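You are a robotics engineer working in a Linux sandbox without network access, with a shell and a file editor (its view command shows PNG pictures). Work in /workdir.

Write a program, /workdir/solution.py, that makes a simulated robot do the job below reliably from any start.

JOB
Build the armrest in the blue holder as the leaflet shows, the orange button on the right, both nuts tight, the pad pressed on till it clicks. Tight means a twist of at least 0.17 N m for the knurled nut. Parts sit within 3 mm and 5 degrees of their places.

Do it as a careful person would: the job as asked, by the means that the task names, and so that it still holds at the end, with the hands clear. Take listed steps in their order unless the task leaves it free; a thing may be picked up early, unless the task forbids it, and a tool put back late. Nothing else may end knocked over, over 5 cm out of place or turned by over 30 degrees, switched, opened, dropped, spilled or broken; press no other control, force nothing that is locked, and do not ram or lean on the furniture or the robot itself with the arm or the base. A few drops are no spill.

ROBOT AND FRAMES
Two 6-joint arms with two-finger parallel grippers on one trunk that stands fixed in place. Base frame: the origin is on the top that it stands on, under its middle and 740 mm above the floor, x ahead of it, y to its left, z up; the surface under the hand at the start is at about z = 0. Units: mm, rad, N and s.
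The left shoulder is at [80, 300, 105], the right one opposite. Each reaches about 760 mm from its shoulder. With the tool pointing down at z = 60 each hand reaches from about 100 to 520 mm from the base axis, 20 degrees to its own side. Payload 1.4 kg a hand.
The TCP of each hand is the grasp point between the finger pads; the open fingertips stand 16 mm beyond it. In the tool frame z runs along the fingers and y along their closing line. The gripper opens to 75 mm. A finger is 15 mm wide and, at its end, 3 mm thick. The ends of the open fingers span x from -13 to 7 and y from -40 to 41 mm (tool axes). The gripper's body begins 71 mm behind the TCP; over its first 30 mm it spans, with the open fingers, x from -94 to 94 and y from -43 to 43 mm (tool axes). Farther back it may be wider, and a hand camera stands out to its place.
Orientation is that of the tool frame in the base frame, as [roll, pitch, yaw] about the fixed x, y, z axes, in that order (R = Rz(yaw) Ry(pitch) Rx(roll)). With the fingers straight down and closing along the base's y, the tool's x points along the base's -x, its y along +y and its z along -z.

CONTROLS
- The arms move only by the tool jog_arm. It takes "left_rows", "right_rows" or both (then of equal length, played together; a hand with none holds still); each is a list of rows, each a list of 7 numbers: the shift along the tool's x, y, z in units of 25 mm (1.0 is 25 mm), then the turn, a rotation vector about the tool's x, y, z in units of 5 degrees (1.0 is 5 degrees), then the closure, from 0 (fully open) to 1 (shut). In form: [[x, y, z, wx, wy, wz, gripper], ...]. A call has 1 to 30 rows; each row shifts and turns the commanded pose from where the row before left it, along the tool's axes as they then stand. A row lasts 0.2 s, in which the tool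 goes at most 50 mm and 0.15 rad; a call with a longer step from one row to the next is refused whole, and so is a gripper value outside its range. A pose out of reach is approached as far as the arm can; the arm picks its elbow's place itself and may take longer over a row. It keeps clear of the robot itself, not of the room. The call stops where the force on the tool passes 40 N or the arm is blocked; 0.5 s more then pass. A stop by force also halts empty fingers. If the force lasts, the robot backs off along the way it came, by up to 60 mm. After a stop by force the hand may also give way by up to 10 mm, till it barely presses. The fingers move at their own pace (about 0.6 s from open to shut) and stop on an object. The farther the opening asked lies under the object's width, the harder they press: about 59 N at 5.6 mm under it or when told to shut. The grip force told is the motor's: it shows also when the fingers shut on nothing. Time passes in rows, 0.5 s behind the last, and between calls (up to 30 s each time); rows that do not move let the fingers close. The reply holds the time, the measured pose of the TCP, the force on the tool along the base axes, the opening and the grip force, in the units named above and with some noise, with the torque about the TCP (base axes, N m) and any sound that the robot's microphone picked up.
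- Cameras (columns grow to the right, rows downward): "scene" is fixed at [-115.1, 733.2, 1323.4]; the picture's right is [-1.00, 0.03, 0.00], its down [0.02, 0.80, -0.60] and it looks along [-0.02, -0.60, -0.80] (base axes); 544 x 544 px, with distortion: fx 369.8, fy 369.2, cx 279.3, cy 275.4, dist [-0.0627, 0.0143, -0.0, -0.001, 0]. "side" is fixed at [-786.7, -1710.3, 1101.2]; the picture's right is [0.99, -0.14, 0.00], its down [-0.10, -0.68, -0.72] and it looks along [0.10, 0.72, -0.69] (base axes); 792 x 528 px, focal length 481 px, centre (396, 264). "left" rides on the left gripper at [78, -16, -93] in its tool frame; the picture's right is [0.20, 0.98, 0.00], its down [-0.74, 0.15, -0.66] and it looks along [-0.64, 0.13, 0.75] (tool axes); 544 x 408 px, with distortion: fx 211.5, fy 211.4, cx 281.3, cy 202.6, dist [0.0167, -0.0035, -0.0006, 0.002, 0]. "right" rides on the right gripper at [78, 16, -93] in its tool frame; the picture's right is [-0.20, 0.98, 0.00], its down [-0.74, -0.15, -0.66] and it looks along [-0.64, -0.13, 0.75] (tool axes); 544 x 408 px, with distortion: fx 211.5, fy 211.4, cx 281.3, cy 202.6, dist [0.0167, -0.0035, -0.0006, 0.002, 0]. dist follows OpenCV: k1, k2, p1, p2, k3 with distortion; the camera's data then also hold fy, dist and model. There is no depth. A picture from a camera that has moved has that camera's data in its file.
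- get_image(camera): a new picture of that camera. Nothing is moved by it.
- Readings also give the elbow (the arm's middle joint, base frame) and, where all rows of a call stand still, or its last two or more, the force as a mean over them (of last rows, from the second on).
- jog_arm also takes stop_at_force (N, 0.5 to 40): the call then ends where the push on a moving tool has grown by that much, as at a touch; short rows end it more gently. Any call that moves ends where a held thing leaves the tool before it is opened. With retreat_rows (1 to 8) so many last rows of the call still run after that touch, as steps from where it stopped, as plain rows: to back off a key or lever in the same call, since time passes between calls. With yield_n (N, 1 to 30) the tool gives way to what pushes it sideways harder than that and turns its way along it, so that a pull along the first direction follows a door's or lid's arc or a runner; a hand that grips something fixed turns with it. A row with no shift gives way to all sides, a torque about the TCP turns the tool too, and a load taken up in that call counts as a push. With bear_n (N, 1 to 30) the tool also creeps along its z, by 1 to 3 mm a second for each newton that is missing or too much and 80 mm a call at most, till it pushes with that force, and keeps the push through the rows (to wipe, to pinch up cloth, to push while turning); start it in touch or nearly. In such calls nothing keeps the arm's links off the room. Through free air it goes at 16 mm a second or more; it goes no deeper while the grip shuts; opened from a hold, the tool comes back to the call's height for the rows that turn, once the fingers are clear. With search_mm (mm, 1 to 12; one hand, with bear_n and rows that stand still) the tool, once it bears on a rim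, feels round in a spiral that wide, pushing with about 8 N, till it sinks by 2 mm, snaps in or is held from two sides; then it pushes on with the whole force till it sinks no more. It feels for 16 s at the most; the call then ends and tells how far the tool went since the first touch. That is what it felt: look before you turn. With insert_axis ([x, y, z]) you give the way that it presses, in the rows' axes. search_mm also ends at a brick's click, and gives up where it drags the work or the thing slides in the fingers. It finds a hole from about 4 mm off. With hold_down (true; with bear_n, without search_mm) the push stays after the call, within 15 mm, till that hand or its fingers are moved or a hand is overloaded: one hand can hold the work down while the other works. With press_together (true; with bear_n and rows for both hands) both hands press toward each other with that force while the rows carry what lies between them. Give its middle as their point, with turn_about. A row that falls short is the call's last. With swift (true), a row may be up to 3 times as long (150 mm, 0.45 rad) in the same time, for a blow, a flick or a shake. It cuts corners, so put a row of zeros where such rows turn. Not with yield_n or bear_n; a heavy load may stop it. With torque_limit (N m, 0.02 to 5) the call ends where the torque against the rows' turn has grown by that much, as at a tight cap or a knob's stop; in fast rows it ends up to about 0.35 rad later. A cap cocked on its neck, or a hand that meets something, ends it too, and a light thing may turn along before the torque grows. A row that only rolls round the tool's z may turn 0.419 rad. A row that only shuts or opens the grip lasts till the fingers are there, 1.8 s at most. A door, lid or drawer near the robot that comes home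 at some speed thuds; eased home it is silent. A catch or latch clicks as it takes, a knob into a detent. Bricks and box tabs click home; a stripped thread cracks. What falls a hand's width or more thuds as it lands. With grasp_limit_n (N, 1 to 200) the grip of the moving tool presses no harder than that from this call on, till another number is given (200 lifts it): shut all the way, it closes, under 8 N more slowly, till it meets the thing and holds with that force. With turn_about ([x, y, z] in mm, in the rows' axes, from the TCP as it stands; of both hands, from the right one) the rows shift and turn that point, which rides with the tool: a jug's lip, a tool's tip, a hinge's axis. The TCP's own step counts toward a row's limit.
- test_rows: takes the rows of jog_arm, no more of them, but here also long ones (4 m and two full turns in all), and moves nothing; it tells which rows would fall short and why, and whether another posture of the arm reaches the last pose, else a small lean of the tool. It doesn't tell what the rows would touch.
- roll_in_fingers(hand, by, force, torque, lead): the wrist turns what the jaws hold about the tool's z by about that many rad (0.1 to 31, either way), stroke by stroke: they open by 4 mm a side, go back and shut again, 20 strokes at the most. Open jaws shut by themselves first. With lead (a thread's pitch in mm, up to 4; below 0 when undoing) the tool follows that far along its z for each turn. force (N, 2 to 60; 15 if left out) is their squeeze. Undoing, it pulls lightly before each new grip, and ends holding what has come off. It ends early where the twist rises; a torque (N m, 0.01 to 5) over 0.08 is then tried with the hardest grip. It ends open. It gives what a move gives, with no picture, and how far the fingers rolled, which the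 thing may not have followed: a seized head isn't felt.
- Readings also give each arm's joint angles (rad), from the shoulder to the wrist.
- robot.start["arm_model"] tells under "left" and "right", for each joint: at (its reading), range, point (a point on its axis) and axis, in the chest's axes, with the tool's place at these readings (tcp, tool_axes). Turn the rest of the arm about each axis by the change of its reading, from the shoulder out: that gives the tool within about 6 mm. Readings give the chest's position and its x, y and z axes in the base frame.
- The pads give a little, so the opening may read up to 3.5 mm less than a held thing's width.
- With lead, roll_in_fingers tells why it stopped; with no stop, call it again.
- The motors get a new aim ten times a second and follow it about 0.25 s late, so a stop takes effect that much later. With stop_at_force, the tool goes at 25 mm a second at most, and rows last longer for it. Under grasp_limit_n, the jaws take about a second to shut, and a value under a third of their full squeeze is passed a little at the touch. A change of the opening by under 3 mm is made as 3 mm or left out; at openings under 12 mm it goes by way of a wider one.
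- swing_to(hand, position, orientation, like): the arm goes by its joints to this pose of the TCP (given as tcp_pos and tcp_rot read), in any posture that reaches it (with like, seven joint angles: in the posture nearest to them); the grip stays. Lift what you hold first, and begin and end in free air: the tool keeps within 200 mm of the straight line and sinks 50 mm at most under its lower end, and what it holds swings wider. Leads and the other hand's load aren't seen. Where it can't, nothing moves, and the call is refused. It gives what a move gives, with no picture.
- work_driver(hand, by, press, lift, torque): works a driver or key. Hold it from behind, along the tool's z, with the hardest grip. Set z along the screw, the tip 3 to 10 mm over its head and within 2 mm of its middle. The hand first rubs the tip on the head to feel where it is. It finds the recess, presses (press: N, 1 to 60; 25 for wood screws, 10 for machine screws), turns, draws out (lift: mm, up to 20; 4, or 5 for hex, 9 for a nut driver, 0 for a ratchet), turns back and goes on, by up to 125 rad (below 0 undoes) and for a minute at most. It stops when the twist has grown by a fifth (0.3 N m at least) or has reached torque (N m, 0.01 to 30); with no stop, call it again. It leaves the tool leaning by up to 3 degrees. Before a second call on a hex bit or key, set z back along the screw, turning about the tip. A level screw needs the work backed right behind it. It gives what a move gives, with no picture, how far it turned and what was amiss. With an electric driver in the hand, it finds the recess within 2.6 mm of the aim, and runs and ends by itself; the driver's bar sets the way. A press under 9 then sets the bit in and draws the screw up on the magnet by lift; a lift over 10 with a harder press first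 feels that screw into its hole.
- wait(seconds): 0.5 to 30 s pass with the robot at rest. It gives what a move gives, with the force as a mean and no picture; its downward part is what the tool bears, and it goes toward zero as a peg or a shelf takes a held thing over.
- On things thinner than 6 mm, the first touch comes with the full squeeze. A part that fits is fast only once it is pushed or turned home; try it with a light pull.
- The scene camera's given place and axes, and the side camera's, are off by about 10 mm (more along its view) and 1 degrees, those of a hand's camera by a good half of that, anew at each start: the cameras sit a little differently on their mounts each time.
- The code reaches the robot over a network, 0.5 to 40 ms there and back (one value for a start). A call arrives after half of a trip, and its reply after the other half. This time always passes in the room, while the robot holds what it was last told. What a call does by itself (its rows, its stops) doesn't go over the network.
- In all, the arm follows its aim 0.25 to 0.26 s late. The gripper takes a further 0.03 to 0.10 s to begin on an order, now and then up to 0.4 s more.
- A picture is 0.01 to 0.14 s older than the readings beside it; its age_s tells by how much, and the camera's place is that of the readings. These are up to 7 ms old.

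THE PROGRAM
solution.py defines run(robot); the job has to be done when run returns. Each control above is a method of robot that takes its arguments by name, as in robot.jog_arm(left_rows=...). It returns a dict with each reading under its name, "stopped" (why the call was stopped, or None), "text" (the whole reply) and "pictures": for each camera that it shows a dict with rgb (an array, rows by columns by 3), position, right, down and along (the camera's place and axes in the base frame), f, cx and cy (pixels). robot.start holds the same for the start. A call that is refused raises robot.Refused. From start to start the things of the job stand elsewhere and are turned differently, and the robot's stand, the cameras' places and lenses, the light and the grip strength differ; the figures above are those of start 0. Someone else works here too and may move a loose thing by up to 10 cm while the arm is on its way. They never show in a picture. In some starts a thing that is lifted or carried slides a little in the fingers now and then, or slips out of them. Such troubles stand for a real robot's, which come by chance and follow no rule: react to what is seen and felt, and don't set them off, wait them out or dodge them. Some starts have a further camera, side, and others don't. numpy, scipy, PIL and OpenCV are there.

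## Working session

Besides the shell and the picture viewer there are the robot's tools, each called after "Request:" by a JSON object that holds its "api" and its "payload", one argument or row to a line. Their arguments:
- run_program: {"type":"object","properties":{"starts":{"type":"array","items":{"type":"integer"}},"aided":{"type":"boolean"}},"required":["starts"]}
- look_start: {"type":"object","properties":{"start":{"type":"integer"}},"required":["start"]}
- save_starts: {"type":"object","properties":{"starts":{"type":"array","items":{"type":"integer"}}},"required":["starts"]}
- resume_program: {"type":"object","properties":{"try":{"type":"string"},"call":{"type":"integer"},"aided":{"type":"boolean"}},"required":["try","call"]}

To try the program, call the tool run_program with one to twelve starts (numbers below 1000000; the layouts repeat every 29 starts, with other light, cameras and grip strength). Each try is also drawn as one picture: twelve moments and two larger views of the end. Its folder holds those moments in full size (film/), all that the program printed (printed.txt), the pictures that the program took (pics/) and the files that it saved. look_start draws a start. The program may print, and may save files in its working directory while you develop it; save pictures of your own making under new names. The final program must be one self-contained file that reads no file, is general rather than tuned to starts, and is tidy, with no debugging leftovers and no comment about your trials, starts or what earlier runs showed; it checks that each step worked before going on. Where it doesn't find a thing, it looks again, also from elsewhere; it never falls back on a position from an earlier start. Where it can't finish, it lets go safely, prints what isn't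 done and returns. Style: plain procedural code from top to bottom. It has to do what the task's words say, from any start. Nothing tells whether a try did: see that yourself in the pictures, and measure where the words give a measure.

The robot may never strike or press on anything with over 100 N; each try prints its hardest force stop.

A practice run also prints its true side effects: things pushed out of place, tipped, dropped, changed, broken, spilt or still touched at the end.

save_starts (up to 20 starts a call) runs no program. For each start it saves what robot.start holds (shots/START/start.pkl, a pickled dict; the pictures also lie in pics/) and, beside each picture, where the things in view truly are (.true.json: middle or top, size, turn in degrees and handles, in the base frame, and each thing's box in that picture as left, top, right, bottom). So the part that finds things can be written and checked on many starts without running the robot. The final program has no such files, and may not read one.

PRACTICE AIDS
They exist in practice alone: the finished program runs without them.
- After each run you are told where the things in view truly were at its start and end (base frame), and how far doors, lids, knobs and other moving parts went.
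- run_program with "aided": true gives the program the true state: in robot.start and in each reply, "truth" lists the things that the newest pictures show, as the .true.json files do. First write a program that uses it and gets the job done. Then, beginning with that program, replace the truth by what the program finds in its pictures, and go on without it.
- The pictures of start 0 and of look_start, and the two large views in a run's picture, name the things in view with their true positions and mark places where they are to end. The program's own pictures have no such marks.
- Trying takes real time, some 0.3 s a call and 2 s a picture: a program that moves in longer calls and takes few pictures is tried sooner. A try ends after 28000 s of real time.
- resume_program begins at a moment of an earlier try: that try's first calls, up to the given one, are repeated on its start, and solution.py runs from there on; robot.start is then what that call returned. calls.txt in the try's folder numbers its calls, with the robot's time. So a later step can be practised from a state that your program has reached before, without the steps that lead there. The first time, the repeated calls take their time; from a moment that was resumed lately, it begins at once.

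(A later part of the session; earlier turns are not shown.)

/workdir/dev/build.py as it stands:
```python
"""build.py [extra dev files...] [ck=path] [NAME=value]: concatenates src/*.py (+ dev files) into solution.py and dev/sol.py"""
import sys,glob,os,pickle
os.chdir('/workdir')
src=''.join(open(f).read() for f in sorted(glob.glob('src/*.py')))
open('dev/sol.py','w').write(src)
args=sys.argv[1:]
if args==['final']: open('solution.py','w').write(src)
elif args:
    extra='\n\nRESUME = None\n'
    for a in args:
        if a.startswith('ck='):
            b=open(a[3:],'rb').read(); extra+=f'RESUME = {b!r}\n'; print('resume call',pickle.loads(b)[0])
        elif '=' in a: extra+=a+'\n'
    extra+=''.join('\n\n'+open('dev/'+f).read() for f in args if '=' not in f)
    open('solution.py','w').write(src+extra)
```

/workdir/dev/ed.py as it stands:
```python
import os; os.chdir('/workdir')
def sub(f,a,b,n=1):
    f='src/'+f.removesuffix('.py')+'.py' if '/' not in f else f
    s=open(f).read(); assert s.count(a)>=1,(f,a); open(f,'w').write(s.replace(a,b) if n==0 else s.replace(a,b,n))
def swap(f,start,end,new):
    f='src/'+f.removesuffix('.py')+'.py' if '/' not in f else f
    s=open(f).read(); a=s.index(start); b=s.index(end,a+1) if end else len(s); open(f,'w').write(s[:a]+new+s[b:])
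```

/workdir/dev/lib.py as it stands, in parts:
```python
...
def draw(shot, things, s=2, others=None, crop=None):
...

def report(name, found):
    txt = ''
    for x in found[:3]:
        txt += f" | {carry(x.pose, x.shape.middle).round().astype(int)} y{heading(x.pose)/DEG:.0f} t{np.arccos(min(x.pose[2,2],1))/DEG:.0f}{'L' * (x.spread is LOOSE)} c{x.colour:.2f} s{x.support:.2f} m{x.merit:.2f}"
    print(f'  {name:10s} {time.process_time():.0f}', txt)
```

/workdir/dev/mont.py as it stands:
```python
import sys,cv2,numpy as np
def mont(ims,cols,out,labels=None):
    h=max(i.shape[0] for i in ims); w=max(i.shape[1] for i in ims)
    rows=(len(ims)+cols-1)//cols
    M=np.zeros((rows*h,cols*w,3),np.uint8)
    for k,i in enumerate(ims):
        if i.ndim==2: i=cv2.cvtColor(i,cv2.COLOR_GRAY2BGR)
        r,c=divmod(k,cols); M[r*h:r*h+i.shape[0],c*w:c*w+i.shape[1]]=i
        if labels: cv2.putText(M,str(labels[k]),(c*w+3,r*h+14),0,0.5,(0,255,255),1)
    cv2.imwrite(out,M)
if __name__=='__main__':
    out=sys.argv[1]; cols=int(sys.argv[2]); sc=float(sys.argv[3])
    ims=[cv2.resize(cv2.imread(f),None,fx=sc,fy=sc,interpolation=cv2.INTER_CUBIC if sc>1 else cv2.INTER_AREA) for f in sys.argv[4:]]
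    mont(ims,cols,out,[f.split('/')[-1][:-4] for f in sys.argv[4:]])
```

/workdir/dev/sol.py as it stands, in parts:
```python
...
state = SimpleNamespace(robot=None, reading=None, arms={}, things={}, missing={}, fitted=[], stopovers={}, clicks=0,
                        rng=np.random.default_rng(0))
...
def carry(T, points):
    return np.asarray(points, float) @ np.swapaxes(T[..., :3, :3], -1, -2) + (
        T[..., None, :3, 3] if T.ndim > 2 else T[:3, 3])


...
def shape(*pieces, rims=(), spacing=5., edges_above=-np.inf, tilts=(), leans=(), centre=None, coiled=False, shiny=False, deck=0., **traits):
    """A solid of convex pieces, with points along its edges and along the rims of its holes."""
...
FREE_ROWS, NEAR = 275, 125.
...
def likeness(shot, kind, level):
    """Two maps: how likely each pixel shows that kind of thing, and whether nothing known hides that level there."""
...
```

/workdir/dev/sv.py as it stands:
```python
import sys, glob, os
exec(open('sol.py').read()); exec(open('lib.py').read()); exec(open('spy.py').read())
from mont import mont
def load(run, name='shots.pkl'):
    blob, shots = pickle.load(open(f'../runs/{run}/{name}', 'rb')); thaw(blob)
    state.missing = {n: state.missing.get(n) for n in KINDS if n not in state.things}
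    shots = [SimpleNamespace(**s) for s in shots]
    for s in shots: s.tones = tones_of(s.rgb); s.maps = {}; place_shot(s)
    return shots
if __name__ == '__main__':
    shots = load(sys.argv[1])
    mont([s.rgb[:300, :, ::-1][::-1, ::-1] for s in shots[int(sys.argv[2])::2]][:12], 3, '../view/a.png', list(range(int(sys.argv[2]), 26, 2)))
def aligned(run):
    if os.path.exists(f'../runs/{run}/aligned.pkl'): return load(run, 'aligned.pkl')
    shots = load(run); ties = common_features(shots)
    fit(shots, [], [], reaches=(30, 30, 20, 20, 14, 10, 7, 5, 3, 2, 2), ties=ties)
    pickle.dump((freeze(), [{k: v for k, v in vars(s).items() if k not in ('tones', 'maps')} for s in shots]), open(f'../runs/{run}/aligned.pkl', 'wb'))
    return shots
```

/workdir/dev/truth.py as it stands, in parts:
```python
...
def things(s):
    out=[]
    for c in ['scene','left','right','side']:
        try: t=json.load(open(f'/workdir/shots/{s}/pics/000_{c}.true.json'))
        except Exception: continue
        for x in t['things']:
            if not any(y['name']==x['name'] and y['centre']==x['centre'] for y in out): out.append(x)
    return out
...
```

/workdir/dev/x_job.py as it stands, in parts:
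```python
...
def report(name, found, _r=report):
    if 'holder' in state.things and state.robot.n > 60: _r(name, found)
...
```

```bash
cd /workdir/dev; head -8 ../runs/046_start167/log.txt | cut -c1-220; ls ../runs/046_start167/*.pkl; cat > t.py <<'E'
from sv import *
f=sorted(glob.glob('../runs/046_start167/find*'))[0]
shots=load('046_start167',os.path.basename(f))
b=state.things['button']; c=carry(b.pose,(0,0,33)); ims=[]
for s in shots:
    ims.append(draw(s,[b],s=4,crop=(c,80,80)))
for s in shots:
    m=likeness(s,'spring',c[2]-3); keep=s.rgb
    s.rgb=np.zeros_like(keep); s.rgb[:FREE_ROWS,:,0]=m[...,0]*255; s.rgb[:FREE_ROWS,:,1]=m[...,0]*255; s.rgb[:FREE_ROWS,:,2]=m[...,1]*120
    ims.append(draw(s,[],s=4,crop=(c,80,80))); s.rgb=keep
mont(ims,6,'../view/a.png')
E
export OPENBLAS_NUM_THREADS=1; python t.py
```

```text
  spring     7  | [271 -50 216] y-73 t0 c0.56 s0.44 m0.25 | [271 -50 216] y92 t0 c0.54 s0.45 m0.24 | [271 -50 215] y-6 t90 c0.55 s0.37 m0.17
  spring     30  | [340 -59   5] y-18 t0 c0.31 s0.34 m0.03 | [343  58   6] y-152 t0 c0.32 s0.26 m0.02 | [344  55   5] y13 t90 c0.27 s0.29 m0.02
  spring     80  | [344 -65   6] y81 t0 c0.21 s0.21 m0.01 | [343 -68   5] y61 t0 c0.24 s0.14 m0.01 | [315  58   6] y-116 t0 c0.21 s0.02 m0.01
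  spring     103  | [177 636  17] y-168 t0L c0.32 s0.11 m0.03 | [ -8 -62   6] y77 t0 c0.44 s0.06 m0.03 | [504 636  19] y-36 t0L c0.22 s0.09 m0.02
  spring     126  | [ 328 -639    5] y-179 t90 c0.21 s0.05 m0.01 | [598 637   6] y-10 t0 c0.21 s0.03 m0.01 | [599 640   6] y-37 t0 c0.23 s0.02 m0.01
Traceback (most recent call last):
  File "solution.py", line 2418, in run
    fit_part(step)
../runs/046_start167/find_339_spr.pkl
../runs/046_start167/find_364_spr.pkl
../runs/046_start167/find_397_spr.pkl
../runs/046_start167/find_440_spr.pkl
../runs/046_start167/find_495_spr.pkl
../runs/046_start167/lags.pkl
../runs/046_start167/log.pkl
```

View /workdir/view/a.png

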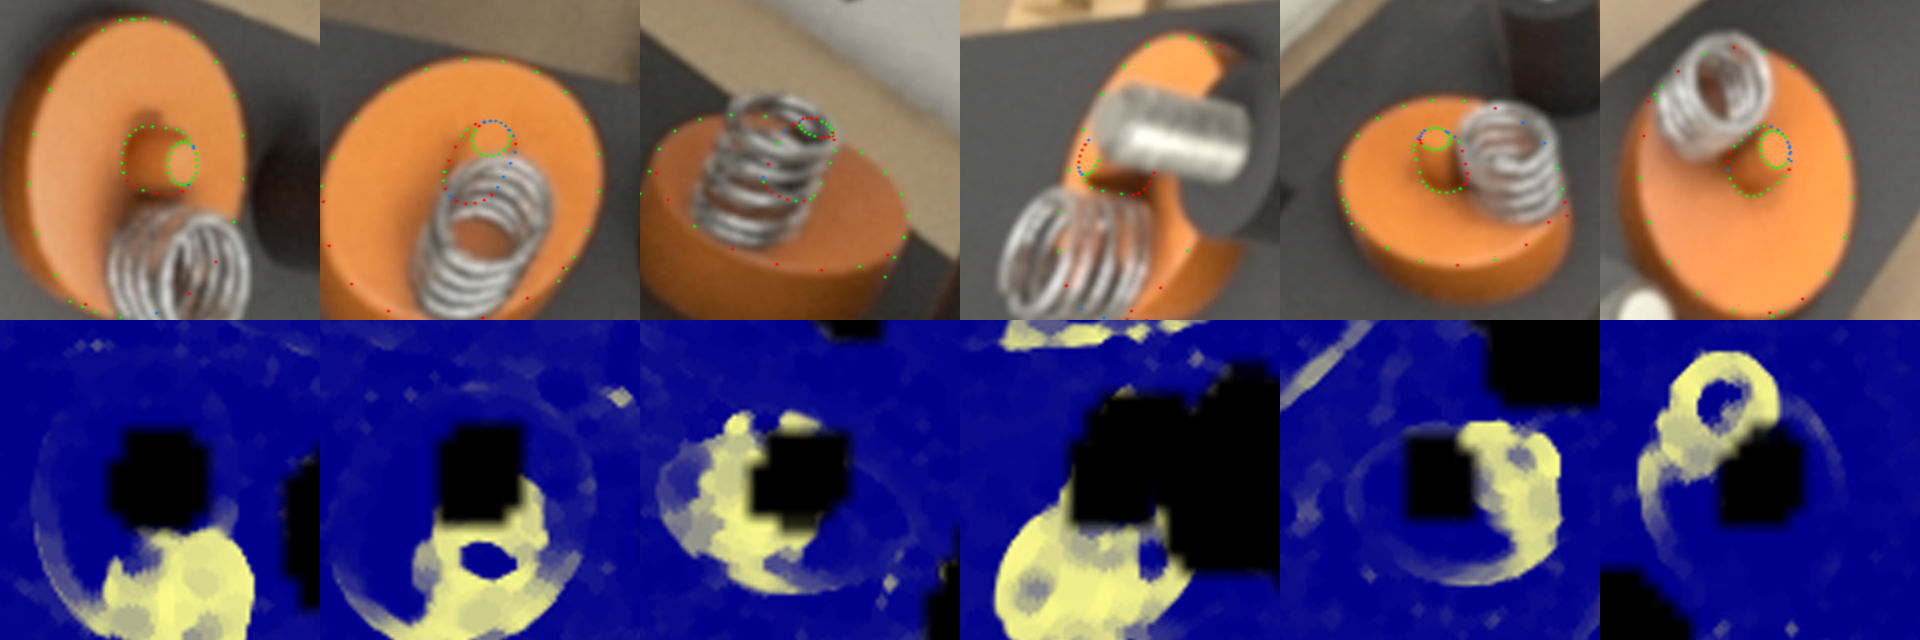

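```bash
cd /workdir; cat > dev/e.py <<'E'
from ed import *
sub('f_find','''    report(name, found)
''','''    report(name, found)
    least *= .65 if level and shape.coiled else 1
''')
E
cd dev; python e.py; cd ..; python dev/build.py lib.py spy.py x_job.py ck=runs/045_start167/ck_spring_held.pkl DROP=323 'AT=(272,-47,210)' UNTIL='"cover"'
```

```text
resume call 292
```

Request:
{"api": "resume_program", "payload": {
  "try": "045_start167",
  "call": 323
}}

```text
start 167: the program ran to its end; ended at 647 s after 51 calls; force stops 0; side effects: none; picture: runs/047_start167/film.png
truly, at the start (base frame, mm): arm bracket middle [476.0, 57.0, 83.0], turned 71.0 degrees; guide sleeve middle [276.0, 117.0, 20.0], turned -148.0 degrees; arm column middle [437.0, 303.0, 68.0], turned -98.0 degrees; height button middle [255.0, -138.0, 19.0], turned 89.0 degrees; head cover middle [150.0, -46.0, 13.0], turned 79.0 degrees; arm pad middle [430.0, -223.0, 16.0], turned -93.0 degrees; column stand middle [366.0, 300.0, 16.0], turned -90.0 degrees; fittings board middle [313.0, -281.0, 6.0], turned -93.0 degrees; leaflet middle [596.0, -283.0, 133.0], turned -91.0 degrees
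truly, at the end (base frame, mm): arm bracket middle [335.0, 0.0, 95.0], turned -90.0 degrees; guide sleeve middle [277.0, 0.0, 80.0], turned -90.0 degrees; arm column middle [277.0, 0.0, 168.0], turned -89.0 degrees; height button middle [278.0, -47.0, 198.0], turned 79.0 degrees; button spring middle [278.0, -47.0, 215.0], turned 112.0 degrees; head cover middle [150.0, -46.0, 13.0], turned 79.0 degrees; knurled nut middle [193.0, -391.0, 6.0], turned 143.0 degrees; arm pad middle [430.0, -223.0, 16.0], turned -93.0 degrees; fittings board middle [312.0, -279.0, 6.0], turned -92.0 degrees; leaflet middle [596.0, -283.0, 133.0], turned -91.0 degrees; column stand middle [366.0, 300.0, 16.0], turned -90.0 degrees

done 5 calls 374 cpu 12 MB 194
```

```bash
cd /workdir; cut -c1-200 runs/047_start167/log.txt | head -50
```

```text
  spring     5  | [271 -50 216] y-57 t0 c0.57 s0.45 m0.26 | [271 -50 216] y101 t0 c0.55 s0.46 m0.25 | [271 -50 215] y-4 t90 c0.58 s0.34 m0.17
  spring     7  | [272 -50 216] y156 t0 c0.49 s0.30 m0.15 | [272 -50 216] y63 t0 c0.48 s0.31 m0.15 | [269 -50 215] y-170 t90 c0.48 s0.27 m0.11
  inspect spring right 3 [272.41 -49.84 215.58] 0 False 0.3
move spring left 3.2 10.8 None [-0.64  0.   -0.77]
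  pick spring [ 0.33 60.87] [-0.62 -0.49  0.04  0.   -0.   -0.02] 348
  pick spring [ 0.41 56.93] [-1.42 -0.78 -0.37 -0.01  0.   -0.04] 350
  width 9.6 [-1.18  0.54  0.75 -0.    0.01 -0.  ]
  in hand 0.39 [ 0.05 -0.   -0.11 -0.04 -0.36  0.03] 354
== checkpoint spring_held call 354 t 630.5 cpu 10
  in hand 0.88 [-0.24 -0.34 -0.01 -0.15  0.15  0.12] 356
  guide spring [  1.7  -1.2 -16.6  -0.8  -0.1   0. ] [[0.52, 0.44], [0.8, 0.76]] 360
  guide spring [ -0.7   1.1 -11.3  -0.9   0.2   0.5] [[0.44, 0.39], [0.86, 0.8]] 363
  guide spring [ -0.7   1.1 -11.4  -0.9   0.3   0.4] [[0.44, 0.44], [0.86, 0.82]] 366
  guide spring [ 0.4 -0.4 -2.  -1.   0.2  0.5] [[0.52, 0.32], [0.92, 0.86]] 369
  seated spring [-0.7   0.54  0.63] [  0.47 126.12]
  pin [np.float32(0.006931819), np.float32(0.3397091)]
== checkpoint spring call 374 t 646.9 cpu 12
```

```bash
cd /workdir; grep -a -B4 -A6 "STOP 1095" runs/045_start169/log.txt | cut -c1-260; grep -a -B14 -A2 "column does not go" runs/045_start169/log.txt | cut -c1-150 | head -50; grep -a -B3 -A3 SHORT runs/045_start165/log.txt | cut -c1-220;  python dev/build.py lib.py spy.py x_job.py
```

```text
  seated pad [ 0.02 -0.89 -1.67] [  0.9  726.38]
== checkpoint pad_loose call 1088 t 1808.3 cpu 299
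  press 0 [3.5, -5.3, 6.0] [-0.55 -2.27  0.87] 0
  press 12 [0.9, -3.7, 14.8] [-1.12  0.78 -3.86] 0
   STOP 1095 stopped in row 5 (left hand): the arm was blocked (hand on something outside); the commanded pose is now the measured one
  press 19 [1.2, -2.0, 1.5] [-0.91 -2.93  0.66] 0
  press 0 [0.6, 0.5, 2.0] [0.33 1.71 0.82] 0
  press 12 [2.1, -0.6, 10.7] [-2.43  1.6  -3.49] 0
  press 19 [2.1, -2.2, 15.4] [-2.27  2.13 -7.52] 0
  press 25 [1.1, -1.4, 18.0] [ -3.95   2.06 -11.18] 0
  press 30 [1.6, -2.3, 21.7] [ -4.48   2.31 -12.  ] 0
  guide column [  1.1   3.7 -87.6   0.1   0.5   0.1] [[0.79, 0.82, 0.79], [0.0, 0.94, 0.68]] 358
  guide column [ -2.8  -0.5 -80.7  -1.1   0.8  -0.4] [[0.79, 0.81], [0.0, 0.71]] 361
  guide column [ -1.9  -0.3 -81.2  -1.1   0.8  -0.2] [[0.8, 0.82], [0.0, 0.7]] 364
  guide column [ -1.3   1.2 -83.8  -0.6   0.8  -0.1] [[0.81, 0.82], [0.0, 0.71]] 367
  guide column [ -1.1   0.9 -75.3  -1.1   0.6  -0.3] [[0.82, 0.83], [0.0, 0.72]] 370
  guide column [ -1.2  -0.7 -75.1   0.    0.8  -0.4] [[0.8, 0.84], [0.0, 0.7]] 373
  guide column [ -0.9  -1.6 -87.8   0.4   1.   -0.5] [[0.8, 0.82], [0.0, 0.67]] 376
  guide column [  0.5   0.1 -83.6   0.1   0.7  -0.3] [[0.81, 0.82], [0.0, 0.71]] 379
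  guide column [ -1.2   0.3 -74.9  -0.7   1.   -0. ] [[0.8, 0.83], [0.0, 0.69]] 382
  guide column [ -1.8  -0.2 -75.1   0.1   1.2  -0.1] [[0.8, 0.84], [0.0, 0.7]] 385
  guide column [ -1.3   0.1 -88.1   0.2   1.3  -0.2] [[0.81, 0.82], [0.0, 0.67]] 388
  guide column [  0.5  -0.2 -80.6  -0.8   0.7  -0.3] [[0.81, 0.81], [0.0, 0.72]] 391
  guide column [ -0.8   1.  -75.2  -1.1   0.8  -0.4] [[0.82, 0.83], [0.0, 0.7]] 394
  guide column [ -1.8   0.5 -75.4   0.1   0.9  -0.2] [[0.8, 0.84], [0.0, 0.71]] 397
Trying again: the column does not go onto the bracket.
  in hand 0.8 [ 0.18 -0.04 -0.18 -0.02  0.03 -0.06] 399
  in hand 0.79 [-0.22  0.03  0.26  0.01 -0.03  0.02] 402
  guide column [ -2.9  -0.3 -87.7   0.1   0.3   0.5] [[0.79, 0.84, 0.78], [0.0, 0.89, 0.82]] 408
  guide column [ -0.8  -0.2 -80.9  -0.7  -1.   -0. ] [[0.82, 0.81], [0.0, 0.8]] 411
  guide column [ -1.6   1.  -75.8  -0.4  -0.9  -0.3] [[0.81, 0.79], [0.0, 0.84]] 414
  guide column [ -2.1   2.6 -93.3   0.5  -0.4  -0.3] [[0.81, 0.8], [0.0, 0.82]] 417
  guide column [ -1.9   3.  -77.   -1.1  -0.9  -0. ] [[0.81, 0.8], [0.0, 0.8]] 420
  guide column [  0.5  -0.8 -80.5  -0.7  -1.1  -0.3] [[0.82, 0.79], [0.0, 0.82]] 423
  guide column [ -1.6   0.6 -75.   -0.9  -0.5  -0. ] [[0.83, 0.83], [0.0, 0.83]] 426
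  guide column [ -2.7   2.  -93.1   0.1  -0.1   0.1] [[0.8, 0.81], [0.0, 0.82]] 429
  guide column [ -1.7   2.7 -76.8  -1.3  -1.   -0.1] [[0.82, 0.79], [0.0, 0.8]] 432
  guide column [ -1.3   1.4 -80.7  -1.   -0.8  -0.1] [[0.83, 0.82], [0.0, 0.81]] 435
  guide column [ -1.3   1.4 -80.9  -0.9  -0.9  -0.1] [[0.83, 0.82], [0.0, 0.83]] 438
  guide column [ -1.3   1.3 -81.2  -0.9  -0.9  -0.1] [[0.83, 0.81], [0.0, 0.83]] 441
  guide column [  0.7  -1.1 -76.9  -0.8  -1.1  -0.3] [[0.82, 0.8], [0.0, 0.81]] 444
  guide column [  0.   -1.6 -77.7   0.3   0.1   0.1] [[0.8, 0.82], [0.0, 0.8]] 447
Trying again: the column does not go onto the bracket.
  in hand 0.79 [ 0.28  0.03 -0.17 -0.01  0.08  0.02] 449
  in hand 0.8 [-0.3  -0.06  0.18  0.03 -0.07 -0.12] 452
  stroke 6.0 0.15 21.6 [276.61 174.68 225.49] 668
  stroke 6.22 0.62 21.5 [278.34 175.4  225.49] 672
  stroke 6.29 0.57 21.6 [278.58 176.7  225.49] 677
   SHORT 678 out of reach, approached as far as the arm can: row 1 (row 1: the arm can't take that pose from this posture; short by 0.0 mm and 0.052 rad)
== checkpoint second nut call 680 t 1353.7 cpu 244
  inspect pad right 3 [ 428.08 -158.81   16.34] 0 False 0.96
move pad right 4.2 58.0 None [-0.71  0.   -0.71]
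```

Request:
{"api": "run_program", "payload": {
  "starts": [163,170,171,172,173,174,150,123]
}}

```text
start 163: the program ran to its end; ended at 1804 s after 918 calls; force stops 0; side effects: none; picture: runs/048_start163/film.png
truly, at the start (base frame, mm): arm bracket middle [155.0, 9.0, 83.0], turned 75.0 degrees; guide sleeve middle [224.0, 145.0, 20.0], turned 80.0 degrees; arm column middle [339.0, -64.0, 18.0], turned 171.0 degrees; height button middle [267.0, -291.0, 19.0], turned -102.0 degrees; button spring middle [395.0, -286.0, 6.0], turned 131.0 degrees; head cover middle [331.0, -413.0, 13.0], turned -90.0 degrees; arm pad middle [440.0, -477.0, 16.0], turned -97.0 degrees; fittings board middle [256.0, -430.0, 6.0], turned -90.0 degrees; column stand middle [362.0, 79.0, 16.0], turned -118.0 degrees; leaflet middle [607.0, -512.0, 133.0], turned -92.0 degrees
truly, at the end (base frame, mm): arm bracket middle [335.0, -200.0, 95.0], turned -91.0 degrees; guide sleeve middle [276.0, -200.0, 80.0], turned 90.0 degrees; arm column middle [276.0, -200.0, 168.0], turned -91.0 degrees; height button middle [276.0, -246.0, 198.0], turned -50.0 degrees; head cover middle [276.0, -199.0, 211.0], turned 89.0 degrees; arm pad middle [276.0, -199.0, 233.0], turned 89.0 degrees; fittings board middle [256.0, -430.0, 6.0], turned -90.0 degrees
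SOUND 915 heard: snap / ALL DONE
done 9 calls 918 cpu 317 MB 469

start 170: the program ran to its end; ended at 769 s after 368 calls; force stops 0; side effects: ar cover is still touched; picture: runs/048_start170/film.png
truly, at the start (base frame, mm): arm bracket middle [432.0, 18.0, 83.0], turned -71.0 degrees; guide sleeve middle [284.0, 189.0, 20.0], turned 117.0 degrees; arm column middle [181.0, 157.0, 68.0], turned -123.0 degrees; height button middle [185.0, -299.0, 19.0], turned 37.0 degrees; head cover middle [329.0, -356.0, 13.0], turned -91.0 degrees; arm pad middle [427.0, -362.0, 16.0], turned -95.0 degrees; column stand middle [366.0, 200.0, 16.0], turned -90.0 degrees; fittings board middle [256.0, -330.0, 6.0], turned -90.0 degrees; leaflet middle [605.0, -397.0, 133.0], turned -95.0 degrees
truly, at the end (base frame, mm): arm bracket middle [335.0, -101.0, 95.0], turned -90.0 degrees; guide sleeve middle [276.0, -100.0, 80.0], turned 90.0 degrees; arm column middle [276.0, -100.0, 168.0], turned -89.0 degrees; height button middle [278.0, -148.0, 198.0], turned -80.0 degrees; button spring middle [277.0, -149.0, 215.0], turned 17.0 degrees; head cover middle [335.0, -353.0, 55.0], turned -91.0 degrees; knurled nut middle [199.0, -393.0, 6.0], turned -57.0 degrees; knurled nut middle [203.0, -466.0, 6.0], turned 6.0 degrees; arm pad middle [427.0, -362.0, 16.0], turned -95.0 degrees; fittings board middle [256.0, -330.0, 6.0], turned -90.0 degrees; leaflet middle [605.0, -397.0, 133.0], turned -95.0 degrees; column stand middle [366.0, 200.0, 16.0], turned -90.0 degrees
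Trying again: no free way for the right arm. / Trying again: no free way for the right arm. / Trying again: no free way for the right arm. / Trying again: no free way for the right arm. / Trying again: no free way for the right arm. / raise Trouble(f"no free way for the {hand} arm") / <run_path>.Trouble: no free way for the right arm / raise Trouble("a part cannot be put down") / <run_path>.Trouble: a part cannot be put down
done 5 calls 368 cpu 316 MB 470

start 171: the program ran to its end; ended at 1518 s after 762 calls; force stops 0; side effects: none; picture: runs/048_start171/film.png
truly, at the start (base frame, mm): arm bracket middle [156.0, 450.0, 83.0], turned 81.0 degrees; guide sleeve middle [525.0, 118.0, 20.0], turned 178.0 degrees; arm column middle [300.0, 337.0, 68.0], turned 106.0 degrees; height button middle [124.0, 35.0, 19.0], turned 173.0 degrees; head cover middle [343.0, -150.0, 13.0], turned 97.0 degrees; arm pad middle [427.0, -121.0, 16.0], turned -90.0 degrees; column stand middle [413.0, 419.0, 16.0], turned -110.0 degrees; leaflet middle [595.0, -186.0, 133.0], turned -84.0 degrees; fittings board middle [256.0, -130.0, 6.0], turned -90.0 degrees
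truly, at the end (base frame, mm): arm bracket middle [334.0, 100.0, 95.0], turned -91.0 degrees; guide sleeve middle [276.0, 100.0, 80.0], turned -90.0 degrees; arm column middle [276.0, 100.0, 168.0], turned -91.0 degrees; height button middle [275.0, 54.0, 198.0], turned 138.0 degrees; head cover middle [276.0, 100.0, 211.0], turned 89.0 degrees; arm pad middle [276.0, 100.0, 233.0], turned -91.0 degrees; column stand middle [413.0, 419.0, 16.0], turned -110.0 degrees; fittings board middle [256.0, -130.0, 6.0], turned -90.0 degrees
STOP 680 stopped in row 6 (right hand): the held thing left the tool;  / right arm was stopped on its way. / pad has slipped out of the fingers. / SOUND 759 heard: snap / ALL DONE
done 9 calls 762 cpu 284 MB 475

start 172: the program ran to its end; ended at 1296 s after 841 calls; force stops 0; side effects: ar column is still touched; picture: runs/048_start172/film.png
truly, at the start (base frame, mm): arm bracket middle [311.0, 241.0, 83.0], turned -63.0 degrees; guide sleeve middle [221.0, 419.0, 20.0], turned 126.0 degrees; arm column middle [548.0, 284.0, 68.0], turned -29.0 degrees; height button middle [125.0, -40.0, 19.0], turned 172.0 degrees; head cover middle [337.0, -140.0, 13.0], turned -94.0 degrees; arm pad middle [430.0, -115.0, 16.0], turned -84.0 degrees; column stand middle [480.0, 313.0, 16.0], turned -100.0 degrees; leaflet middle [586.0, -223.0, 133.0], turned -90.0 degrees; fittings board middle [256.0, -130.0, 6.0], turned -90.0 degrees
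truly, at the end (base frame, mm): arm bracket middle [335.0, 100.0, 95.0], turned -90.0 degrees; guide sleeve middle [277.0, 100.0, 80.0], turned 90.0 degrees; arm column middle [279.0, 111.0, 253.0], turned -90.0 degrees; height button middle [125.0, -40.0, 19.0], turned 172.0 degrees; button spring middle [233.0, 21.0, 6.0], turned 35.0 degrees; head cover middle [337.0, -140.0, 13.0], turned -94.0 degrees; knurled nut middle [128.0, -171.0, 6.0], turned 14.0 degrees; knurled nut middle [165.0, -241.0, 6.0], turned -30.0 degrees; arm pad middle [430.0, -115.0, 16.0], turned -84.0 degrees; fittings board middle [256.0, -130.0, 6.0], turned -90.0 degrees; column stand middle [480.0, 313.0, 16.0], turned -100.0 degrees
annot be lined up. / column cannot be lined up. / column cannot be lined up. / column cannot be lined up. / column does not go onto the bracket. / Trying again: no free way for the left arm. / Trying again: no free way for the left arm. / Trying again: no free way for the left arm. / Trying again: no free way for the left arm. / Trying again: no free way for the left arm. / raise Trouble(f"the {step.name} does not go onto the {step.base}") / <run_path>.Trouble: the column does not go onto the bracket / raise Trouble(f"no free way for the {hand} arm") / <run_path>.Trouble: no free way for the left arm / raise Trouble("a part cannot be put down") / <run_path>.Trouble: a part cannot be put down
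done 2 calls 841 cpu 463 MB 485

start 173: the program ran to its end; ended at 1798 s after 945 calls; force stops 0; side effects: none; picture: runs/048_start173/film.png
truly, at the start (base frame, mm): arm bracket middle [455.0, 33.0, 83.0], turned -24.0 degrees; guide sleeve middle [104.0, 110.0, 20.0], turned 126.0 degrees; arm column middle [308.0, 278.0, 68.0], turned 98.0 degrees; height button middle [233.0, -131.0, 19.0], turned -117.0 degrees; head cover middle [362.0, -336.0, 13.0], turned -87.0 degrees; knurled nut middle [348.0, -212.0, 6.0], turned -89.0 degrees; arm pad middle [442.0, -360.0, 16.0], turned -88.0 degrees; column stand middle [364.0, 237.0, 16.0], turned -106.0 degrees; fittings board middle [256.0, -330.0, 6.0], turned -90.0 degrees; leaflet middle [604.0, -338.0, 133.0], turned -86.0 degrees
truly, at the end (base frame, mm): arm bracket middle [335.0, -100.0, 95.0], turned -91.0 degrees; guide sleeve middle [276.0, -100.0, 80.0], turned 90.0 degrees; arm column middle [276.0, -100.0, 168.0], turned -91.0 degrees; height button middle [276.0, -146.0, 198.0], turned -31.0 degrees; head cover middle [276.0, -100.0, 211.0], turned 89.0 degrees; knurled nut middle [277.0, -25.0, 229.0], turned -140.0 degrees; arm pad middle [276.0, -100.0, 233.0], turned -91.0 degrees; fittings board middle [256.0, -330.0, 6.0], turned -90.0 degrees; column stand middle [364.0, 237.0, 16.0], turned -106.0 degrees
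cover does not go onto the column. / Trying again: no free way for the right arm. / STOP 823 stopped in row 7 (right hand): the held thing left the tool;  / pad has slipped out of the fingers. / Trying again: no free way for the right arm. / Trying again: no free way for the right arm. / Trying again: no free way for the right arm. / Trying again: no free way for the right arm. / SOUND 942 heard: snap / ALL DONE
done 9 calls 945 cpu 370 MB 469

start 174: the program ran to its end; ended at 1438 s after 791 calls; force stops 0; side effects: none; picture: runs/048_start174/film.png
truly, at the start (base frame, mm): arm bracket middle [119.0, 5.0, 83.0], turned 143.0 degrees; guide sleeve middle [244.0, 309.0, 20.0], turned -43.0 degrees; arm column middle [459.0, 91.0, 68.0], turned 111.0 degrees; height button middle [197.0, -182.0, 19.0], turned 134.0 degrees; button spring middle [463.0, -51.0, 6.0], turned -73.0 degrees; head cover middle [330.0, -275.0, 13.0], turned -97.0 degrees; knurled nut middle [168.0, -373.0, 6.0], turned 104.0 degrees; arm pad middle [432.0, -257.0, 16.0], turned -85.0 degrees; column stand middle [366.0, 300.0, 16.0], turned -90.0 degrees; fittings board middle [256.0, -230.0, 6.0], turned -90.0 degrees; leaflet middle [612.0, -284.0, 133.0], turned -92.0 degrees
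truly, at the end (base frame, mm): arm bracket middle [335.0, 0.0, 95.0], turned -91.0 degrees; guide sleeve middle [276.0, 0.0, 80.0], turned -91.0 degrees; arm column middle [276.0, 0.0, 168.0], turned -91.0 degrees; height button middle [275.0, -47.0, 198.0], turned 134.0 degrees; head cover middle [277.0, 0.0, 211.0], turned -91.0 degrees; knurled nut middle [278.0, 75.0, 229.0], turned 88.0 degrees; arm pad middle [277.0, 0.0, 233.0], turned -91.0 degrees; fittings board middle [256.0, -230.0, 6.0], turned -90.0 degrees; column stand middle [366.0, 300.0, 16.0], turned -90.0 degrees
sleeve is not where it was. / SOUND 788 heard: snap / ALL DONE
done 9 calls 791 cpu 206 MB 494

start 150: the program ran to its end; ended at 1085 s after 527 calls; force stops 0; side effects: none; picture: runs/048_start150/film.png
truly, at the start (base frame, mm): arm bracket middle [511.0, 195.0, 83.0], turned 37.0 degrees; guide sleeve middle [167.0, 369.0, 20.0], turned 74.0 degrees; arm column middle [221.0, 478.0, 80.0], turned -171.0 degrees; height button middle [344.0, 0.0, 19.0], turned -101.0 degrees; head cover middle [330.0, -146.0, 13.0], turned -89.0 degrees; knurled nut middle [162.0, -109.0, 6.0], turned 157.0 degrees; knurled nut middle [63.0, -97.0, 6.0], turned -57.0 degrees; arm pad middle [433.0, -129.0, 16.0], turned -79.0 degrees; column stand middle [246.0, 423.0, 16.0], turned -95.0 degrees; leaflet middle [605.0, -180.0, 133.0], turned -90.0 degrees; fittings board middle [256.0, -130.0, 6.0], turned -90.0 degrees
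truly, at the end (base frame, mm): arm bracket middle [335.0, 100.0, 95.0], turned -90.0 degrees; guide sleeve middle [276.0, 100.0, 80.0], turned -89.0 degrees; arm column middle [276.0, 100.0, 168.0], turned -89.0 degrees; height button middle [276.0, 52.0, 198.0], turned -152.0 degrees; button spring middle [147.0, -51.0, 6.0], turned -144.0 degrees; head cover middle [330.0, -146.0, 13.0], turned -89.0 degrees; knurled nut middle [162.0, -109.0, 6.0], turned 157.0 degrees; knurled nut middle [63.0, -97.0, 6.0], turned -57.0 degrees; arm pad middle [433.0, -129.0, 16.0], turned -79.0 degrees; fittings board middle [256.0, -130.0, 6.0], turned -90.0 degrees; column stand middle [246.0, 423.0, 16.0], turned -95.0 degrees
 no hand can take the spring to its seat. / Trying again: no hand can take the spring to its seat. / Trying again: no hand can take the spring to its seat. / Trying again: no hand can take the spring to its seat. / Trying again: no hand can take the spring to its seat. / Trying again: no hand can take the spring to its seat. / Trying again: no hand can take the spring to its seat. / Trying again: no hand can take the spring to its seat. / Trying again: no hand can take the spring to its seat. / Trying again: no hand can take the spring to its seat. / spring is not between the fingers. / raise Trouble(f"the {step.name} could not be fitted") / <run_path>.Trouble: the spring could not be fitted
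done 4 calls 527 cpu 322 MB 485

start 123: the program ran to its end; ended at 1534 s after 835 calls; force stops 0; side effects: none; picture: runs/048_start123/film.png
truly, at the start (base frame, mm): arm bracket middle [122.0, 175.0, 83.0], turned -29.0 degrees; guide sleeve middle [231.0, 264.0, 20.0], turned -93.0 degrees; arm column middle [598.0, 311.0, 18.0], turned 106.0 degrees; height button middle [226.0, 39.0, 19.0], turned 62.0 degrees; button spring middle [493.0, 136.0, 6.0], turned 103.0 degrees; head cover middle [348.0, -118.0, 13.0], turned -97.0 degrees; arm pad middle [445.0, -134.0, 16.0], turned -96.0 degrees; column stand middle [444.0, 287.0, 16.0], turned -89.0 degrees; leaflet middle [621.0, -194.0, 133.0], turned -92.0 degrees; fittings board middle [256.0, -130.0, 6.0], turned -90.0 degrees
truly, at the end (base frame, mm): arm bracket middle [334.0, 100.0, 95.0], turned -91.0 degrees; guide sleeve middle [276.0, 100.0, 80.0], turned -90.0 degrees; arm column middle [276.0, 100.0, 168.0], turned -91.0 degrees; height button middle [276.0, 54.0, 198.0], turned 57.0 degrees; head cover middle [277.0, 101.0, 211.0], turned -91.0 degrees; arm pad middle [277.0, 101.0, 233.0], turned -91.0 degrees; column stand middle [444.0, 287.0, 16.0], turned -89.0 degrees; fittings board middle [256.0, -130.0, 6.0], turned -90.0 degrees
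bracket does not go onto the holder. / bracket does not go onto the holder. / SOUND 832 heard: snap / ALL DONE
done 9 calls 835 cpu 267 MB 564
```

```bash
cd /workdir; grep -a -A14 "checkpoint spring call" runs/048_start170/log.txt | cut -c1-200; echo; grep -a -A12 "checkpoint button call" runs/048_start150/log.txt | cut -c1-200; echo;  grep -a -A48 "checkpoint sleeve call" runs/048_start172/log.txt | cut -c1-150
```

```text
== checkpoint spring call 349 t 659.5 cpu 207
  inspect cover right 3 [ 339.08 -343.53   12.83] 0 False 0.81
move cover right 6.7 47.0 [145.6  -23.34   0.  ] [-0.  0. -1.]
  pick cover [  0.89 476.98] [ 0.38  0.76  0.15 -0.03  0.01 -0.  ] 358
  pick cover [  0.91 429.01] [ 0.65  1.32  0.31 -0.07  0.02 -0.18] 360
  width 46.4 [-0.38 -0.82  0.07  0.    0.   -0.  ]
  in hand 0.94 [ 0.75 -0.16 -0.25  0.29 -0.05  0.08] 364
Trying again: no free way for the right arm.
  in hand 0.94 [ 0.01 -0.09  0.09  0.21  0.03 -0.04] 365
Trying again: no free way for the right arm.
  in hand 0.94 [-0.02 -0.02 -0.03  0.09  0.02 -0.03] 366
Trying again: no free way for the right arm.
  in hand 0.94 [-0.01  0.    0.   -0.03 -0.01 -0.02] 367
Trying again: no free way for the right arm.
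  in hand 0.95 [ 0.02 -0.   -0.   -0.01 -0.01 -0.02] 368

== checkpoint button call 297 t 533.2 cpu 141
  spring     147  | [148  83   6] y-44 t0 c0.65 s0.78 m0.51 | [148  83   6] y101 t0 c0.64 s0.77 m0.50 | [148  83   5] y-117 t90 c0.63 s0.47 m0.25
  inspect spring left 3 [147.88  83.19   5.57] 0 False 0.78
move spring right 3.3 10.8 None [-0.64  0.   -0.77]
  pick spring [ 0.46 56.27] [ 0.65 -0.09 -0.33 -0.    0.    0.  ] 309
  pick spring [ 0.55 66.19] [ 1.14 -0.15 -0.79 -0.02 -0.01 -0.  ] 311
  width 9.6 [-0.65 -2.73 -1.83 -0.01  0.   -0.  ]
  in hand 0.81 [-3.02  0.09 -1.85  0.03  0.77 -0.02] 315
== checkpoint spring_held call 315 t 585.4 cpu 157
  in hand 0.92 [-0.13  0.03  0.12  0.03  0.42 -0.03] 317
  guide spring [ -0.2  -2.5 -18.1  -0.2  -0.2  -0. ] [[0.93, 0.29], [0.95, 0.84]] 321
  guide spring [ 0.2  1.7 -7.4  0.6 -0.9  1.5] [[0.55, 0.09], [0.95, 0.86]] 324
  guide spring [ 0.6 -1.6 -9.9 -0.2 -0.8  0.6] [[0.57, 0.05], [0.96, 0.88]] 327

== checkpoint sleeve call 163 t 294.6 cpu 92
  inspect column left 3 [547.22 281.56  67.24] 0 False 0.75
  holes [0.85 0.04]
move column left 8.1 40.0 [149.1   26.41   0.  ] [-0.77  0.   -0.64]
  pick column [  0.83 659.71] [-0.72 -0.93 -0.19 -0.03  0.3   0.13] 172
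  pick column [  0.87 681.91] [-2.09 -1.83  0.16 -0.08  0.51 -0.09] 175
  width 39.6 [-0.38  0.7  -0.01  0.01  0.    0.01]
  in hand 0.92 [ 1.77  3.14 -1.88 -1.52  0.73  1.3 ] 181
  in hand 0.91 [ 0.24  0.06 -0.43 -0.12 -0.    0.04] 183
  on table [-0.77  2.11  0.34  0.01  0.   -0.  ]
  inspect column left 3 [150.77  23.44  67.12] 0 False 0.75
  holes [0.76 0.03]
move column right 4.5 40.0 None [-0.77  0.   -0.64]
  pick column [  0.8  634.38] [ 0.01 -1.64  0.84 -0.01 -0.23  0.06] 199
  pick column [  0.82 553.74] [ 0.41 -2.78  1.66 -0.02 -0.28  0.04] 202
  width 39.6 [-0.85 -0.29  0.27  0.    0.01  0.  ]
   STOP 206 stopped in row 7 (right hand): the held thing left the tool; the commanded pose is now the measured one
Trying again: the column has slipped out of the fingers.
  column     114  | [157  24  67] y-52 t0 c0.45 s0.77 m0.35 | [157  24  67] y128 t0 c0.45 s0.70 m0.32
  inspect column left 3 [156.62  23.65  67.11] 0 False 0.78
  holes [0.83 0.02]
move column left 8.7 40.0 [178.   138.98   0.  ] [-0.26  0.   -0.97]
  pick column [  0.83 769.57] [ 0.41 -0.34 -0.21  0.02  0.17  0.17] 241
  pick column [  0.83 806.32] [ 0.34 -0.06 -0.19 -0.05  0.25  0.17] 243
  width 39.6 [ 0.96  0.33 -0.23 -0.   -0.   -0.  ]
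  in hand 0.81 [-0.59  1.23 -0.67 -0.69 -0.31  0.28] 248
  in hand 0.85 [ 0.38  0.52 -0.26 -0.3   0.11  0.04] 250
  on table [ 3.18 -4.33  0.09 -0.01 -0.    0.  ]
  inspect column left 3 [174.73 142.75  66.76] 0 False 0.76
  holes [0.81 0.04]
move column right 4.7 40.0 None [-0.77  0.   -0.64]
  pick column [  0.77 618.66] [-0.74 -0.23  0.59 -0.17 -0.12 -0.09] 267
  pick column [  0.81 582.56] [-0.66 -0.79  1.4  -0.2  -0.1  -0.27] 269
  width 39.6 [ 0.2  -0.45 -0.99 -0.    0.    0.  ]
  in hand 0.74 [ 3.33  1.39 -2.39 -0.47  0.25  0.52] 274
== checkpoint column_held call 274 t 546.1 cpu 131
  in hand 0.86 [ 1.82  1.03 -1.51 -0.61  0.36  0.14] 276
  in hand 0.67 [-0.58 -0.04  0.14  0.09 -0.22  0.08] 282
  guide column [ -2.9  -4.8 -91.7  -0.5  -0.1   0.3] [[0.82, 0.79, 0.81], [0.0, 0.73, 0.81]] 282
  guide column [  0.6   0.  -78.6   0.6  -0.5   0.3] [[0.83, 0.82], [0.0, 0.88]] 285
  guide column [ -1.9  -4.1 -77.2  -0.1   0.1   0.3] [[0.84, 0.83], [0.0, 0.89]] 288
  guide column [ -1.8  -5.1 -86.4  -0.7   0.1   0.2] [[0.83, 0.81], [0.0, 0.81]] 291
  guide column [ -0.1  -1.2 -75.7   1.3  -0.7  -0.3] [[0.85, 0.81], [0.0, 0.9]] 294
  guide column [ -0.9  -1.2 -76.6   1.3  -0.6  -0.2] [[0.85, 0.8], [0.0, 0.9]] 297
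  guide column [ -2.8  -3.6 -77.1   0.3   0.1  -0.1] [[0.84, 0.82], [0.0, 0.9]] 300
  guide column [ -2.7  -3.  -86.3   0.3   0.   -0.2] [[0.84, 0.84], [0.0, 0.86]] 303
  guide column [ -0.1  -2.6 -84.5   0.6  -0.8   0.3] [[0.84, 0.82], [0.0, 0.89]] 306
  guide column [ -0.5  -2.8 -84.4   0.6  -0.5   0.1] [[0.84, 0.81], [0.0, 0.89]] 309
  guide column [ -0.4  -2.  -77.4   1.7  -1.1  -0.4] [[0.85, 0.8], [0.0, 0.9]] 312
```

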